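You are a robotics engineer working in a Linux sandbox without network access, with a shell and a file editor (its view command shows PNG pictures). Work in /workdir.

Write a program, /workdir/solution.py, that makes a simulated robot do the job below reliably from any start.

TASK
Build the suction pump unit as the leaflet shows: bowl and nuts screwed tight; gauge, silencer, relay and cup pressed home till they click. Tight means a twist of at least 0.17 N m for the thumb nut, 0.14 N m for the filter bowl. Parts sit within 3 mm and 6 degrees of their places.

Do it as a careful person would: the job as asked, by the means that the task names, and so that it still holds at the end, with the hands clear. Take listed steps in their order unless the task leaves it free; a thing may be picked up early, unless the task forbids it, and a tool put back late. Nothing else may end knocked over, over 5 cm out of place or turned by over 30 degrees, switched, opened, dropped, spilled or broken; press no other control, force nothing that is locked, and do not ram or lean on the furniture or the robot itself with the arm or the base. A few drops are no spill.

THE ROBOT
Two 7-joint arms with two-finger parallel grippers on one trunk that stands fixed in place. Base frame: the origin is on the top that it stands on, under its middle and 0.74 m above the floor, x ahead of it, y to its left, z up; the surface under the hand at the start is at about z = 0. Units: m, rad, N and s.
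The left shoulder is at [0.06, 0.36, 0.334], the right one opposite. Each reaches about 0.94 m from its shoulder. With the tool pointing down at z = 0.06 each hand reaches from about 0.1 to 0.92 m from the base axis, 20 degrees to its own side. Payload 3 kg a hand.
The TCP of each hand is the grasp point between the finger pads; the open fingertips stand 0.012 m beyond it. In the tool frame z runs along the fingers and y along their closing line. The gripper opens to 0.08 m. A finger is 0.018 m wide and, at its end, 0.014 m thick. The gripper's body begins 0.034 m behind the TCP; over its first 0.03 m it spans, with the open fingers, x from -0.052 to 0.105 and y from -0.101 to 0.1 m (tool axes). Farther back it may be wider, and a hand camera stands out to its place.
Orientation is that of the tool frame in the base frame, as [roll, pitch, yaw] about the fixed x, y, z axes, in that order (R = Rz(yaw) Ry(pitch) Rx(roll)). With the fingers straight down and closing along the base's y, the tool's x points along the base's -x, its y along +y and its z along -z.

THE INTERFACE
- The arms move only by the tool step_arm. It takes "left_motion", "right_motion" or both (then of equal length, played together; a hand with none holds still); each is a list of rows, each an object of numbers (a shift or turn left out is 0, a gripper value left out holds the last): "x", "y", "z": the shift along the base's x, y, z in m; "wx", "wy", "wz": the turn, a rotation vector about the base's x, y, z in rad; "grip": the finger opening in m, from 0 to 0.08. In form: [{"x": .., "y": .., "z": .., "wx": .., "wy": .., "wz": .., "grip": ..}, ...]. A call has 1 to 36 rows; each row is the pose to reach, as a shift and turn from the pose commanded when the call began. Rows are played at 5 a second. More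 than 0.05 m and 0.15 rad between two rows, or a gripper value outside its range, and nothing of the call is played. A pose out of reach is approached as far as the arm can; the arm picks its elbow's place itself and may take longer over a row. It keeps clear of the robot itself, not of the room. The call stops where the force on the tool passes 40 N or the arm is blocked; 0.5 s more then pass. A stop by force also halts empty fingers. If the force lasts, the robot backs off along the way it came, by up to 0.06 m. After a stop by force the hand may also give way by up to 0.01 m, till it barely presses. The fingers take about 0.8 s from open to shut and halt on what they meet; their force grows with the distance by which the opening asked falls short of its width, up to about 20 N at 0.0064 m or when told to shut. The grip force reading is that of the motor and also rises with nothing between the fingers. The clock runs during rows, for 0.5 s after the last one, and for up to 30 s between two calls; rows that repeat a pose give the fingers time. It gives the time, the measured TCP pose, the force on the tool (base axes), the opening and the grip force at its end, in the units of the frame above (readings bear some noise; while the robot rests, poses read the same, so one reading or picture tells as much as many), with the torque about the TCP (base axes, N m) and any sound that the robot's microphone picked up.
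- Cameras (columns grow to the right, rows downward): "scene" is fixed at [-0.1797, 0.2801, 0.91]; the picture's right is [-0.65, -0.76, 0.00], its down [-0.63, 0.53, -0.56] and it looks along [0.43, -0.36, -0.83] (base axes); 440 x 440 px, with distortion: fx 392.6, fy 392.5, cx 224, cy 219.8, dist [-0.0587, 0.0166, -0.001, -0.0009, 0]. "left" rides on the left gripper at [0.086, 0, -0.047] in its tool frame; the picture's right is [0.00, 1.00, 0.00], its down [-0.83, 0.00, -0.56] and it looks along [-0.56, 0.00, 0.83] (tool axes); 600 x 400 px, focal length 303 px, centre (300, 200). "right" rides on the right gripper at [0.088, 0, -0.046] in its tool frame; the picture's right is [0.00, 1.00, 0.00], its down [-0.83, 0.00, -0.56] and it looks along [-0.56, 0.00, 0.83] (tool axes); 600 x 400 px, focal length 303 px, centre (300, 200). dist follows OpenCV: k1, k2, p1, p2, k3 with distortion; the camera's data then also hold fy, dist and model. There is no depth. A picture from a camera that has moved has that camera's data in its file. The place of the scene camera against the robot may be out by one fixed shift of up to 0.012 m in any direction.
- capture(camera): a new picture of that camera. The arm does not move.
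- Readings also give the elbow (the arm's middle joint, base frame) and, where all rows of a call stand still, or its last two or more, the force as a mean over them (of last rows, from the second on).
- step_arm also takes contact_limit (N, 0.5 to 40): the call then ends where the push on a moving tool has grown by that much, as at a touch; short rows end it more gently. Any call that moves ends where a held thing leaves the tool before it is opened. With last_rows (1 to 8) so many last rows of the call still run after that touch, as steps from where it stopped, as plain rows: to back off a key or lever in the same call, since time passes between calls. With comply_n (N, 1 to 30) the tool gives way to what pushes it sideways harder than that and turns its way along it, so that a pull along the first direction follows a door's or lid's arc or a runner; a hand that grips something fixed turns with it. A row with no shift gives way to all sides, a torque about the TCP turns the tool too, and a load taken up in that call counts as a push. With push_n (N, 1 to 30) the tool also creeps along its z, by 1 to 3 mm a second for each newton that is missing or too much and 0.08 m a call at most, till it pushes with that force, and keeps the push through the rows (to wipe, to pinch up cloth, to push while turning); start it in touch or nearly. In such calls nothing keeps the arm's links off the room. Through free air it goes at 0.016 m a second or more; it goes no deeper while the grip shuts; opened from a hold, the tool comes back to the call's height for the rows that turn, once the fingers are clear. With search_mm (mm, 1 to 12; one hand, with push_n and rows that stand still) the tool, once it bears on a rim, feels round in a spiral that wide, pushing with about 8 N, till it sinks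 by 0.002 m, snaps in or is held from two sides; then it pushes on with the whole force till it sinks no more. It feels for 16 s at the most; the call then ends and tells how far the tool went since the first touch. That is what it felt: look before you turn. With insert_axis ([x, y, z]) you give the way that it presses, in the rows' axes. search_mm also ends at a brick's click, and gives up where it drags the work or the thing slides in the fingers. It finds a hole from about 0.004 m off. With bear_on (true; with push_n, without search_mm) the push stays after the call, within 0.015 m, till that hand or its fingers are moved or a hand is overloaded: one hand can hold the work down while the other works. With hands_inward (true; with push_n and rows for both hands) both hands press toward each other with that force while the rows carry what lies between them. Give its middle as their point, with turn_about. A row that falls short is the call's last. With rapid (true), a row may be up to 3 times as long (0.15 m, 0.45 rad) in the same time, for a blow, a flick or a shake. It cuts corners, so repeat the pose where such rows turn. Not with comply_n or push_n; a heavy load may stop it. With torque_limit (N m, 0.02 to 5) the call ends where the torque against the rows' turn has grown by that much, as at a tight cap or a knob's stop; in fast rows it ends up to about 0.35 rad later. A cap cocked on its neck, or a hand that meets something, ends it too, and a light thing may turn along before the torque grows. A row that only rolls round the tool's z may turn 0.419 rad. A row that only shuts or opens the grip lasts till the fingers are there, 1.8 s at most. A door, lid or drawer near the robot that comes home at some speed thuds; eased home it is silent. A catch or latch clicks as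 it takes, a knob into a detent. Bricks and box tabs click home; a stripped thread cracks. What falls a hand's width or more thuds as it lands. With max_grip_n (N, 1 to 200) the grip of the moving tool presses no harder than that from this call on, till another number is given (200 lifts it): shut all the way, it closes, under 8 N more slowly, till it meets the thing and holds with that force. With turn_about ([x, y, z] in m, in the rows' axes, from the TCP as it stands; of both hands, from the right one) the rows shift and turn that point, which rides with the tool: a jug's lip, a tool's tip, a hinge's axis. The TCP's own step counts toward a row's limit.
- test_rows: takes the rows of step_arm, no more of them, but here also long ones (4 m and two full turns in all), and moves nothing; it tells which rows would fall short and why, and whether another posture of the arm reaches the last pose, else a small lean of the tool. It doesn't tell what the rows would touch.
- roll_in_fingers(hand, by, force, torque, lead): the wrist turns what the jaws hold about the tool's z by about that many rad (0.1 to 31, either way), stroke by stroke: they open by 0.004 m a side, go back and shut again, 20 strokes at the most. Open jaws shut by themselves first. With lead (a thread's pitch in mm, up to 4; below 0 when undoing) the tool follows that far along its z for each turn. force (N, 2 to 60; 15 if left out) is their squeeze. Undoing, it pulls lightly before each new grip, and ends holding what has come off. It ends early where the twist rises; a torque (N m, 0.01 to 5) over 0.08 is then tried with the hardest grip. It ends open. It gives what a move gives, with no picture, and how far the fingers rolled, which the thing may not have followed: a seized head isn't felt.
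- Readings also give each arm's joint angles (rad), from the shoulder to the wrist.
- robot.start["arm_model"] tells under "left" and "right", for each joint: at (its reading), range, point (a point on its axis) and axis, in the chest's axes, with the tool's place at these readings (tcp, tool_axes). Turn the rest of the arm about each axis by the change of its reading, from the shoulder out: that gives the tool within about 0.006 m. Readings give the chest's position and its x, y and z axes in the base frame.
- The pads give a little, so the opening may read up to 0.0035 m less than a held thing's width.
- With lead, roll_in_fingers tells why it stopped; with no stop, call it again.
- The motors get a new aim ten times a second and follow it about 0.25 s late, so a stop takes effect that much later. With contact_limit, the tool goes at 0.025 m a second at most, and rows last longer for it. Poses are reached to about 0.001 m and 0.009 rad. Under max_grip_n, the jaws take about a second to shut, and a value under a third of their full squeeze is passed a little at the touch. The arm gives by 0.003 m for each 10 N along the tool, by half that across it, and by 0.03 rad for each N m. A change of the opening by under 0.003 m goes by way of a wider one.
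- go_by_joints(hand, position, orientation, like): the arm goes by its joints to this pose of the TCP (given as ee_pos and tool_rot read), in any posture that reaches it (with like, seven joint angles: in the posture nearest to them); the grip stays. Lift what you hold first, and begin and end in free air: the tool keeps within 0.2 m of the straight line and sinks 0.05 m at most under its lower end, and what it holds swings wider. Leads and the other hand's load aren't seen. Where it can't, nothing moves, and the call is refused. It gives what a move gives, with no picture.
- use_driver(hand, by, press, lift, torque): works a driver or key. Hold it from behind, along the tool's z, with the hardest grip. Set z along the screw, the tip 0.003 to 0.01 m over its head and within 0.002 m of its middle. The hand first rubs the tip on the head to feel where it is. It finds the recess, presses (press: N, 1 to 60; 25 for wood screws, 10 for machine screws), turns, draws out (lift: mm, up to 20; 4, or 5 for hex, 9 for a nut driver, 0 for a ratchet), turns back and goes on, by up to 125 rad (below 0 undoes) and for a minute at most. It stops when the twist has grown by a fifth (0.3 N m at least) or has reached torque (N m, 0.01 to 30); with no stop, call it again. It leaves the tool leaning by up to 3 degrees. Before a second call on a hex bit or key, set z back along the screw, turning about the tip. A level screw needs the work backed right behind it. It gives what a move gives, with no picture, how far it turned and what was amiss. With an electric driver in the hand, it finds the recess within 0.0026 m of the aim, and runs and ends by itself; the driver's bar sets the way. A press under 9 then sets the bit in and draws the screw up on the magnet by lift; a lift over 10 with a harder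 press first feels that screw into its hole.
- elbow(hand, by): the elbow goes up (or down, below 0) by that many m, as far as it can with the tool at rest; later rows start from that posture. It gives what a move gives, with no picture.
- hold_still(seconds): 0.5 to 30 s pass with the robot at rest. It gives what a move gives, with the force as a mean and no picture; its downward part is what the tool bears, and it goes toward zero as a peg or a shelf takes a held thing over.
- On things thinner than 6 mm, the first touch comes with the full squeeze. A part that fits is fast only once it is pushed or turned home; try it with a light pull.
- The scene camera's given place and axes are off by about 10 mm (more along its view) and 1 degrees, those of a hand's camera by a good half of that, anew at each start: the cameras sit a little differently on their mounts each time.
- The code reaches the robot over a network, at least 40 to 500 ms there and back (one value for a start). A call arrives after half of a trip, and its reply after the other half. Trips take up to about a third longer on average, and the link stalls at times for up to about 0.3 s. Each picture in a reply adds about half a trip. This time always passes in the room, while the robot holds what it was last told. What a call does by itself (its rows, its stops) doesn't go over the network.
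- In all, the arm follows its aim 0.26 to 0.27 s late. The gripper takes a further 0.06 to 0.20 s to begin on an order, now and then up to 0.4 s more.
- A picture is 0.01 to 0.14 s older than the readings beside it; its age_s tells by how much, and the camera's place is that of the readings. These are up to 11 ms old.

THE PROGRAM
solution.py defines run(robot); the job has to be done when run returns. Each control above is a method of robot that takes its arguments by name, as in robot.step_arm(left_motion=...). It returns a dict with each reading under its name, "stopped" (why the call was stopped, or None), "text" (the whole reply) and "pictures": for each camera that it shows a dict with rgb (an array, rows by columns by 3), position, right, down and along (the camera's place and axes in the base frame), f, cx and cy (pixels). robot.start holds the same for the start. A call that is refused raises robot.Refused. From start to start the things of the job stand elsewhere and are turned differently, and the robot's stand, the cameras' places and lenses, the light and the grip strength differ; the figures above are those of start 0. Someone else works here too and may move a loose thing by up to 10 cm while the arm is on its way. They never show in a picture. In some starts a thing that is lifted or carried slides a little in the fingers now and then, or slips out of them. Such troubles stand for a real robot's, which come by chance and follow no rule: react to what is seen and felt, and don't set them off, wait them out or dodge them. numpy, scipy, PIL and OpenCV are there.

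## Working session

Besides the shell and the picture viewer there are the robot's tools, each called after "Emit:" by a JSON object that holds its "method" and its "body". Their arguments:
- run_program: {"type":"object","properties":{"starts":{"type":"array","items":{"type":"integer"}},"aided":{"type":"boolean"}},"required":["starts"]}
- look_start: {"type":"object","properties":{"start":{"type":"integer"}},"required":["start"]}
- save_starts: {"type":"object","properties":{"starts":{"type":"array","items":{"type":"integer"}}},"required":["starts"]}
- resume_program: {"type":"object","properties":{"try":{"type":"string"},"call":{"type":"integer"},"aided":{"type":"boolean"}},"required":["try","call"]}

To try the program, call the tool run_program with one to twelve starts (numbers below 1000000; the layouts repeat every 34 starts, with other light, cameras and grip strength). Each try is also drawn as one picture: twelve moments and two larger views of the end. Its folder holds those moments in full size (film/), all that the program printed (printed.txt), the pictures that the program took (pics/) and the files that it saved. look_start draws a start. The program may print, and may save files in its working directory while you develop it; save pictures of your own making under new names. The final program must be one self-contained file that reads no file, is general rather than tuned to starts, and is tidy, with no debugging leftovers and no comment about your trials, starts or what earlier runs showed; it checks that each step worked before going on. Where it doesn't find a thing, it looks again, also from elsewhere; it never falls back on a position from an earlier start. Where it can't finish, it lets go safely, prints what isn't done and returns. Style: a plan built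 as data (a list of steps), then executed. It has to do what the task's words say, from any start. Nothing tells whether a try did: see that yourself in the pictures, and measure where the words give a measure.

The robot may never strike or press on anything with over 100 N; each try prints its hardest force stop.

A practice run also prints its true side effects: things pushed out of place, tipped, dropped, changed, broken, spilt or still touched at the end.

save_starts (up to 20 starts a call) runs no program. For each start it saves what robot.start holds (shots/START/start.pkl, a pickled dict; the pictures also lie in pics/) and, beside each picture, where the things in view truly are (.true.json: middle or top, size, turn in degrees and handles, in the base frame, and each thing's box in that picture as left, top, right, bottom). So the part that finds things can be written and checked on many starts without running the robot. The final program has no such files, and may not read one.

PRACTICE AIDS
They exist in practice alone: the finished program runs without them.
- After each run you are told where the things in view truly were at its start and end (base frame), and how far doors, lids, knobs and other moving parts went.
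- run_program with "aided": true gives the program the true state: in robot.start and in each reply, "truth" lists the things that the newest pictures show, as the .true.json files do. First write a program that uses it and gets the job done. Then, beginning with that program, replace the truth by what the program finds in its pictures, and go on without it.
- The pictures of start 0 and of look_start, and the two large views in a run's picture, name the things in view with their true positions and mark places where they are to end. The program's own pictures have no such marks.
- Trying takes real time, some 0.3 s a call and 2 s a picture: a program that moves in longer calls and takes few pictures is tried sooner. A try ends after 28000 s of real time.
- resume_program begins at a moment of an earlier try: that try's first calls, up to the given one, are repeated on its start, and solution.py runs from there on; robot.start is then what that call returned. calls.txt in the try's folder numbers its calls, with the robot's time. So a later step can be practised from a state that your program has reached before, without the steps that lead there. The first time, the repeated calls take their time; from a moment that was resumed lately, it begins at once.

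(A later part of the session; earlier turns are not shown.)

```bash
cd /workdir && cat src/c_arms.py
```

```text
# ---------------------------------------------------------------- the arms' geometry

HANDS = ('right', 'left')
OTHER = {'left': 'right', 'right': 'left'}
BASES = {'left': np.array([0.06, 0.36, 0.0]), 'right': np.array([0.06, -0.36, 0.0])}
LINKS = [frame(turn(0, twist * QUARTER), (a, 0, 0)) @ shift(0, 0, d) for twist, a, d in (
    (0, 0, 0.334), (-1, 0, 0), (1, 0, 0.316), (1, 0.0825, 0), (-1, -0.0825, 0.384), (1, 0, 0), (1, 0.088, 0))]
TOOL = frame(turn(2, np.pi), (0, 0, 0.207))
# Joint angle = reading * sign + offset.
JOINT_SIGNS = {'left': np.array([-1, 1, -1, -1, -1, -1, -1]), 'right': np.array([1, 1, 1, -1, 1, -1, 1])}
JOINT_OFFSETS = np.array([0, 0, 0, 0, 0, np.pi, 0])

# Balls that cover each link: link, x, y, z, radius.
BALLS = np.array([
    (0, 0, -75, 0, 57), (0, 0, -20, 0, 60), (0, 0, -15, -70, 62), (0, 0, 0, -120, 60), (0, 0, 0, -170, 60),
    (1, 0, 0, 20, 60), (1, 0, 0, 75, 57), (1, 0, -70, 20, 62), (1, 0, -120, 0, 60), (1, 0, -170, 0, 58),
    (2, 0, 0, -100, 60), (2, 20, 10, -55, 60), (2, 82, 60, 0, 55), (2, 70, 25, -10, 58),
    (3, 0, 0, 20, 57), (3, 0, 0, 60, 55), (3, -50, 40, 20, 60), (3, -82, 95, 0, 60),
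    (4, 0, 0, -230, 60), (4, 0, 30, -190, 52), (4, 0, 70, -140, 37), (4, 0, 80, -100, 36), (4, 0, 85, -55, 40),
    (4, 0, 80, 0, 52), (4, 0, 35, 0, 52),
    (5, 0, 0, 5, 52), (5, 45, 10, 0, 52), (5, 88, 40, 0, 50), (5, 88, -15, 0, 48),
    (6, 0, 0, 75, 48), (6, 0, 65, 82, 27), (6, 0, -65, 88, 20)], float)
BALL_LINKS, BALL_CENTRES, BALL_RADII = BALLS[:, 0].astype(int), BALLS[:, 1:4] * MM, BALLS[:, 4] * MM
HAND_BALLS = np.array([(0, y, -64, 42) for y in (-75, -25, 25, 75)] + [
    (92, 0, -54, 26), (50, 0, -75, 22), (-35, 0, -63, 32), (0, 35, -10, 32), (0, -35, -10, 32)]) * MM
# The hand as boxes in the tool frame: x0, x1, y0, y1, z0, z1. A finger's y counts from its pad.
PALM_BOXES = [(-23, 23, -102, 102, -100, -34), (-31, 31, -45, 45, -100, -70), (-52, -20, -19, 19, -83, -42),
              (73, 107, -15, 15, -72, -35), (20, 80, -7, 7, -95, -58)]
FINGER_BOXES = [(-9, 9, 0, 14, -5, 12), (-9, 9, 4, 18, -11, -5), (-10, 10, 9, 22, -18, -11), (-10.5, 10.5, 10, 26, -34, -18)]
WRIST_BOXES = [(-44, 44, -44, 44, -215, -100), (-28, 28, -92, -40, -150, -98), (-20, 20, 40, 85, -135, -100)]
POLE = Thing('pole', Shape(
    Solid(rod(22, 100, 100, at=(-14, 0), sides=8).lower, rod(30, 900, 900, at=(-155, 0), sides=8).lower, 'dark'),
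    slab(-210, -70, -90, 90, 780, 1100, 'dark'), rod(54, 0, 45, 'grey', (-8, 0), sides=12),
    rod(48, 45, 80, 'dark', (-8, 0), sides=8), slab(-125, 64, -30, 30, 72, 110, 'dark'), spacing=1))
FEET = Thing('feet', Shape(*[s for y in (-360, 360) for s in (
    rod(80, 0, 140, 'white', (58, y), flare=62, sides=12),
    slab(-96, 58, y - 96, y + 96, 0, 20), slab(-75, 58, y - 82, y + 82, 20, 95))], spacing=1))
# The robot's controls keep these balls of a hand (x, y, z, radius) off a line through each foot.
GUARDS = np.array([(0, y, -53, 153) for y in (-48, 0, 48)] + [(94, 0, -71, 115), (-55, 0, -56, 106)]) * MM
FOOT_LINES = np.vstack([np.linspace((-0.054, 0, 0.047), (0.005, 0, 0.124), 8) + base for base in BASES.values()])
RESTS = {hand: np.array([[swivel, -0.6, 0, -2.0, 0, 1.5, 0], [swivel, -0.5, 0, -2.2, 0, 1.7, 0]])
         for hand, swivel in (('left', 0.6), ('right', 0.0))}


def forward(hand, q):
    """The poses of the seven links and of the tool, for one posture or an array of postures."""
    q = np.asarray(q, float)
    pose, poses = shift(BASES[hand]), []
    for k, link in enumerate(LINKS):
        pose = pose @ link @ spin(q[..., k])
        poses.append(pose)
    return np.stack(poses + [pose @ TOOL], -3)


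def inverse(hand, pose, q7):
    """The two postures that reach a tool pose for each angle of the last joint; NaN where there is none."""
    wrist = pose @ inv(TOOL) @ spin(-q7) @ inv(LINKS[6])
    to_shoulder = BASES[hand] + LINKS[0][:3, 3] - wrist[..., :3, 3]
    offset, upper, fore = LINKS[3][0, 3], -LINKS[2][1, 3], LINKS[4][1, 3]
    a, b = np.hypot(upper, offset), np.hypot(fore, offset)
    with np.errstate(invalid='ignore'):
        q4 = (np.arccos((a * a + b * b - norm(to_shoulder) ** 2) / (2 * a * b))
              + np.arctan2(upper, offset) + np.arctan2(fore, offset) - 2 * np.pi)
        in4 = turn(2, -q4) @ [-offset, -upper, 0] - [-offset, fore, 0]
        in6 = np.einsum('...ji,...j->...i', wrist[..., :3, :3], to_shoulder)
        spread = np.arccos(in4[..., 1] / norm(in6[..., :2]))
    postures = []
    for side in (1, -1):
        q6 = (np.arctan2(in6[..., 0], in6[..., 1]) + side * spread + 1) % (2 * np.pi) - 1
        r5 = wrist[..., :3, :3] @ turn(2, -q6) @ turn(0, -QUARTER)
        in5 = np.einsum('...ji,...j->...i', r5, to_shoulder) * np.sign(in4[..., :1])
        q5 = np.arctan2(-in5[..., 1], in5[..., 0])
        r3 = r5 @ turn(2, -q5) @ turn(0, QUARTER) @ turn(2, -q4) @ turn(0, -QUARTER)
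        for lean in (1, -1):
            q1 = np.arctan2(lean * r3[..., 1, 2], lean * r3[..., 0, 2])
            q2 = lean * np.arccos(np.clip(r3[..., 2, 2], -1, 1))
            q3 = np.arctan2(lean * r3[..., 2, 1], -lean * r3[..., 2, 0])
            postures.append(np.stack([q1, q2, q3, q4, q5, q6, q7 + 0 * q1], -1))
    return np.stack(postures, -2)


def follow(hand, q, poses):
    """The postures along a row of tool poses when the joints move as little as they can."""
    q, postures = np.array(q, float), []
    for pose in poses:
        for _ in range(3):
            links = forward(hand, q)
            axes, tool = links[:7, :3, 2], links[7]
            jacobian = np.hstack([np.cross(axes, tool[:3, 3] - links[:7, :3, 3]), axes]).T
            miss = np.r_[pose[:3, 3] - tool[:3, 3], rotvec(pose[:3, :3] @ tool[:3, :3].T)]
            q = q + jacobian.T @ np.linalg.solve(jacobian @ jacobian.T + 1e-4 * np.eye(6), miss)
        postures.append(q if norm(miss[:3]) < 0.003 else q * np.nan)
    return np.array(postures)


def waypoints(hand, start, goal):
    """Postures from start to goal, so close together that the tool keeps near a straight line between them."""
    for pieces in range(int(np.abs(goal - start)[:6].max() / 1.2) + 1, 8):
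        stops = np.linspace(start, goal, 8 * pieces + 1)
        track = forward(hand, stops)[:, 7, :3, 3]
        legs = [track[8 * k:8 * k + 9] for k in range(pieces)]
        if all(norm(leg - np.linspace(leg[0], leg[-1], 9)).max() < 0.12
               and leg[:, 2].min() > leg[[0, -1], 2].min() - 0.03 for leg in legs):
            break
    return stops[::8]


def link_balls(links):
    carriers = links[..., BALL_LINKS, :, :]
    return np.einsum('...bij,bj->...bi', carriers[..., :3, :3], BALL_CENTRES) + carriers[..., :3, 3]


def hand_boxes(opening, fingers_only=False):
    boxes = [] if fingers_only else list(PALM_BOXES)
    half = opening / 2 / MM
    for x0, x1, y0, y1, z0, z1 in FINGER_BOXES:
        boxes += [(x0, x1, half + y0, half + y1, z0, z1), (x0, x1, -half - y1, -half - y0, z0, z1)]
    return np.array(boxes).reshape(-1, 3, 2) * MM


def box_points(boxes, spacing):
    """Points along the edges of boxes."""
    points = []
    for box in boxes:
        ticks = [np.linspace(low, high, int((high - low) / spacing) + 2) for low, high in box]
        grid = np.stack(np.meshgrid(*ticks), -1).reshape(-1, 3)
        points.append(grid[(grid[:, :, None] == box).any(2).sum(1) >= 2])
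    return np.vstack(points)


@cache
def hand_model(opening):
    boxes = hand_boxes(opening)
    return boxes, box_points(boxes, 0.03)


def box_distance(boxes, points):
    """Signed distance from points to the nearest of some boxes."""
    middles, halves = (a.astype(np.float32)[..., None] for a in (boxes.mean(2), np.diff(boxes)[..., 0] / 2))
    flat, nearest = np.ascontiguousarray(points.reshape(-1, 3).T, np.float32), []
    for at in range(0, flat.shape[1] + 1, 2000):
        beyond = np.abs(flat[:, at:at + 2000] - middles) - halves
        nearest.append((np.sqrt((np.maximum(beyond, 0) ** 2).sum(1)) + np.minimum(beyond.max(1), 0)).min(0))
    return np.hstack(nearest).reshape(points.shape[:-1])


def arm_balls(hand, q):
    """Centres and radii of balls that cover an arm with its hand."""
    links = forward(hand, q)
    return np.vstack([link_balls(links), apply(links[7], HAND_BALLS[:, :3])]), np.r_[BALL_RADII, HAND_BALLS[:, 3]]


class Space:
    """What one arm has to keep clear of: furniture, the things on the table, the other arm and itself.

    Gaps to the robot's own body are counted short, since its controls insist on more room there.
    """

    def __init__(self, hand, limits, furniture, things, other_q, shunned=()):
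        self.hand, self.limits, self.furniture, self.shunned = hand, limits, furniture, shunned
        self.points = np.vstack([t.cloud() for t in things] + [np.full((1, 3), 9.0)]).astype(np.float32)
        self.points = self.points[self.points[:, 2] > 0.002]
        cells = np.unique(np.rint(self.points[self.points[:, 2] > 0.015] / 0.01) @ [1e6, 1e3, 1], return_index=True)[1]
        self.tree = cKDTree(self.points[self.points[:, 2] > 0.015][cells])
        self.balls, self.radii = arm_balls(OTHER[hand], other_q)

    def hand_gap(self, poses, opening, load=None, reach=0.04):
        """The room round the hand, and round a load given as points in the tool frame, at each tool pose."""
        boxes, probes = hand_model(round(opening, 3))
        if load is not None:
            bounds = np.stack([load.min(0), load.max(0)], -1)[None]
            boxes, probes = np.vstack([boxes, bounds]), np.vstack([probes, box_points(bounds, 0.03)])
        probes, back = apply(poses, probes), inv(poses).astype(np.float32)
        low, high = probes.min(1) - reach, probes.max(1) + reach
        guard = (norm(apply(poses, GUARDS[:, :3])[:, :, None] - FOOT_LINES).min(2) - GUARDS[:, 3]).min(1)
        gap = np.minimum(np.interp(guard, (-0.016, 0.008, 0.02), (-0.004, 0.008, 0.04)), probes[..., 2].min(1)).clip(None, reach)
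        for thing in self.furniture + [POLE, FEET]:
            near = (gap > -0.008) & (thing.distance((low + high) / 2) < norm(high - low) / 2)
            if near.any():
                gap[near] = np.minimum(gap[near], thing.distance(probes[near]).min(1) - 0.002)
        near = (norm(self.balls - poses[:, None, :3, 3]) < 0.3).any(0)
        if near.any():
            gap = np.minimum(gap, (box_distance(boxes, apply(back, self.balls[near])) - self.radii[near]).min(1) - 0.025)
        live = np.flatnonzero((low[:, 2] < 0.1) & (gap > -min(reach, 0.008)))
        for part in np.array_split(live, len(live) // 24 + 1) if len(live) else ():
            near = self.points[((self.points > low[part].min(0)) & (self.points < high[part].max(0))).all(1)]
            x, y, z = local = np.swapaxes(back[part, :3, :3] @ near.T + back[part, :3, 3:], 0, 1)
            below = boxes[len(PALM_BOXES):, :, 1].max(0) + reach
            k, point = np.nonzero((z < reach - 0.034) | (z < below[2]) & (np.abs(y) < below[1])
                                  & (np.abs(x) < np.abs(boxes[len(PALM_BOXES):, 0]).max() + reach))
            np.minimum.at(gap, part[k], box_distance(boxes, local[:, k, point].T))
        return gap

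    def arm_gap(self, q):
        """The room round the arm's links in each posture."""
        links = forward(self.hand, q)
        balls = link_balls(links)
        free, far, near, inner = BALL_LINKS >= 2, BALL_LINKS >= 4, BALL_LINKS <= 1, BALL_LINKS <= 3
        gaps = [balls[:, free, 2] - BALL_RADII[free],
                self.tree.query(balls[:, far], distance_upper_bound=0.1)[0] - BALL_RADII[far] - 0.003,
                POLE.distance(balls[:, free]) - BALL_RADII[free],
                FEET.distance(balls[:, far]) - BALL_RADII[far] - 0.035,
                (norm(balls[:, :, None] - self.balls) - self.radii).min(2) - BALL_RADII - 0.01,
                (norm(balls[:, far, None] - balls[:, None, near]) - BALL_RADII[near]).min(2) - BALL_RADII[far] - 0.005,
                box_distance(hand_boxes(0.08), apply(inv(links[:, 7]), balls[:, inner])) - BALL_RADII[inner] - 0.015]
        return np.hstack(gaps + [t.distance(balls[:, free]) - BALL_RADII[free] for t in self.furniture]).min(1)

    def joint_room(self, q):
        return np.nan_to_num(np.minimum(q - self.limits[0], self.limits[1] - q), nan=-1).min(-1)

    def allows(self, postures):
        return self.joint_room(postures).min() > 0.04 and self.arm_gap(postures).min() > 0.012

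    def strain(self, q):
        """How awkward each posture is: twisted, folded, stretched, near a joint's end or like one that was refused."""
        room = np.minimum(q - self.limits[0], self.limits[1] - q)
        tight = np.maximum(0, 1 - room / [0.4, 0.3, 0.4, 0.3, 0.4, 0.4, 0.4])
        twist = q ** 2 @ [0.03, 0, 0.3, 0, 0.15, 0, 0.01]
        refused = sum(5.0 * (np.abs(q - other).max(-1) < 0.3) for other in self.shunned)
        return twist + 2 * (tight ** 2).sum(-1) + 4 * np.maximum(0, q[..., 3] + 0.9) ** 2 + refused

    def stigma(self, poses):
        """The cost of each tool pose for being like one that led to trouble."""
        bad = forward(self.hand, np.reshape(self.shunned, (-1, 7)))[:, 7]
        apart = np.abs(poses[:, None] - bad)[..., :3, :] / [0.2, 0.2, 0.2, 0.015]
        return 4.0 * (apart.max((2, 3)) < 1).sum(1)

    def solutions(self, poses, step=0.1):
        """All postures within the joints' range that reach some tool poses, each with its pose's index."""
        q7 = np.arange(self.limits[0, 6] + 0.05, self.limits[1, 6] - 0.05, step)
        q = inverse(self.hand, poses[:, None], q7).reshape(len(poses), 4 * len(q7), 7)
        which, k = np.nonzero(self.joint_room(q) > 0.04)
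        return which, q[which, k]

    def choices(self, which, q, costs, count, margin=0.012):
        """So many cheap postures with the links in the clear, all unlike each other: cost, pose's index, posture.

        Of those that differ only in the last joint, two are taken.
        """
        costs, kept = costs + self.strain(q), []
        waiting = np.argsort(costs)[:np.isfinite(costs).sum()]
        for _ in range(25):
            if not len(waiting) or len(kept) > count + 3:
                break
            batch, waiting = waiting[:80], waiting[80:]
            gaps = self.arm_gap(q[batch])
            costs[batch] += np.where(gaps > margin, 2 * np.maximum(0, 1 - gaps / 0.05) ** 2, np.inf)
            batch = batch[np.argsort(costs[batch])[:(gaps > margin).sum()]]
            while len(batch):
                best = q[batch[0]]
                joints = 6 if any(np.abs(best - q[k])[:6].max() < 0.2 for k in kept) else 7
                kept.append(batch[0])
                batch, waiting = (some[np.abs(q[some] - best)[:, :joints].max(1) > 0.2] for some in (batch, waiting))
        return sorted(((costs[k], which[k], q[k]) for k in kept), key=first)[:count]

    def roomier(self, q, opening, load):
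        """A posture near q from which the hand can swing off safely: q itself, unless the hand is close to something."""
        steps = 0.05 * unit(lattice((0, 1, -1), (0, 1, -1), (0, 1)))
        poses = shift(np.multiply.outer([0.25, 0.5, 1], steps)) @ forward(self.hand, q)[7]
        gaps = self.hand_gap(poses.reshape(-1, 4, 4), opening, load).reshape(3, -1)
        for k in np.argsort(-gaps.sum(0)) if gaps[0, 0] < 0.015 else ():
            if gaps[2, k] > gaps[0, 0] + 0.004 and gaps[:, k].min() > gaps[0, 0] - 0.001:
                if self.allows(line := follow(self.hand, q, poses[:, k])):
                    return line[-1]
        return q

    def route(self, start, goal, opening, load, trail):
        """Postures to pass on the way from start to goal, the goal included; None where there is no way.

        Ways grow from both ends: by lifting the hand, by chance, by the posture of rest and back along the arm's trail.
        """
        def slack(q):
            hand = self.hand_gap(forward(self.hand, q)[:, 7], opening, load)
            return np.minimum(hand - 0.03, self.arm_gap(q) - 0.02)

        ends = np.array([start, goal])
        allowed = np.minimum(slack(ends), 0) - 0.002

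        def clear(a, b):
            q = np.linspace(a, b, int(np.abs(b - a).max() / 0.05) + 2)
            away = np.abs(q[:, None] - ends).max(2)
            need = np.minimum((allowed + 0.02 * np.maximum(away - 0.3, 0)).min(1), 0)
            return all((slack(q[k::4]) >= need[k::4]).all() for k in (2, 0, 1, 3) if len(q) > k)

        if clear(start, goal):
            return [goal]
        random, trees = np.random.default_rng(len(self.shunned)), [[[start]], [[goal]]]
        lifted = [(side, follow(self.hand, q, shift(np.outer([0.04, 0.08, 0.12], UP)) @ forward(self.hand, q)[7])[-1])
                  for side, q in enumerate(ends)]
        known, chance = [(1, RESTS[self.hand][0])] + [(0, q) for q in trail[::-1]], [(0, None), (1, None)]
        for side, via in lifted + 8 * chance + known + 50 * chance:
            tree = trees[side]
            if via is None:
                root = tree[random.integers(len(tree))][-1]
                via = root + random.uniform(0, 0.7) * (ends[1 - side] - root) + random.normal(0, 0.3, 7) - 0.15 * np.eye(7)[1]
            if self.joint_room(via) < 0.06 or self.strain(via) > 5 or slack(via[None])[0] < 0:
                continue
            joined = []
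            for paths in (tree, trees[1 - side]):
                nearest = sorted(paths, key=lambda path: 0.3 * len(path) + norm(path[-1] - via))[:2]
                if not (path := next((path for path in nearest if clear(path[-1], via)), None)):
                    break
                joined.append(path)
            if len(joined) == 2:
                way = joined[0] + [via] + joined[1][::-1]
                return (way[::-1] if side else way)[1:]
            tree += [path + [via] for path in joined]
        return None
```

```bash
cd /workdir && ls keep | tr '\n' ' '; ls keep/021*/ | head -20; cat src/x_exp6.py; grep -l "021_" t*.py
```

```text
017_start13 017_start15 017_start2 017_start20 017_start23 017_start9 018_start34 018_start35 018_start36 018_start37 018_start38 018_start39 018_start40 018_start41 018_start42 018_start43 018_start44 018_start45 019_start46 019_start47 019_start48 019_start49 019_start50 019_start51 019_start52 019_start53 019_start54 019_start55 019_start56 020_start57 020_start58 020_start59 020_start60 020_start61 020_start62 020_start63 020_start64 020_start65 020_start66 020_start67 021_start15 021_start21 023_start100 023_start69 023_start70 023_start72 023_start76 023_start77 023_start78 023_start79 023_start81 023_start82 023_start95 023_start99 024_start104 024_start111 024_start115 024_start117 024_start119 024_start125 024_start72 024_start78 024_start95 025_start136 025_start137 025_start138 025_start139 025_start140 025_start145 025_start148 025_start149 025_start151 025_start153 027_start170 027_start171 027_start173 027_start174 027_start175 027_start177 027_start178 027_start180 027_start181 027_start184 027_start188 027_start189 keep/021_start15/:
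calls.txt
film
film.png
out.pkl
pics
printed.txt
solution.py

keep/021_start21/:
calls.txt
film
film.png
out.pkl
pics
printed.txt
solution.py


def run(robot):
    np.set_printoptions(precision=2, suppress=True, linewidth=200)
    class R:
        start = dict(robot.start)
    b = Body.__new__(Body); b.robot, b.reading = robot, robot.start
    h = 'right'; home = b.pose(h)
    def st(tag, r=None):
        P = b.pose(h)
        print(tag, 't%.0f' % b.reading['clock'], 'q', b.joints(h), 'yaw%.2f' % rotvec(home[:3, :3].T @ P[:3, :3])[2], np.round(P[:3, 3] * 1e3, 1), 'o%.1f' % (b.opening(h) * 1e3),
              r and [l for l in r['text'].split('\n') if 'roll' in l or 'stro' in l or 'stop' in l][:3])
    def back():
        b.glide(h, frame(home[:3, :3], [*home[:2, 3], b.pose(h)[2, 3]])); st('  back')
    st('start')
    for by in (0.5, 1.05, 1.8, 2.6, 2.7, 3.5, 4.5, 6.0):
        r = b.call('roll_in_fingers', hand=h, by=by, force=15, torque=0.25, lead=1); st('by %.2f' % by, r)
        if by > 3:
            b.call('step_arm', right_motion=[dict(wz=0.1 * k) for k in range(1, 16)])
        back()
    for _ in range(8):
        r = b.call('roll_in_fingers', hand=h, by=2.6, force=15, torque=0.25, lead=1); st('by 2.6', r)
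        if r['stopped']: break
        back()
t45.py
t46.py
```

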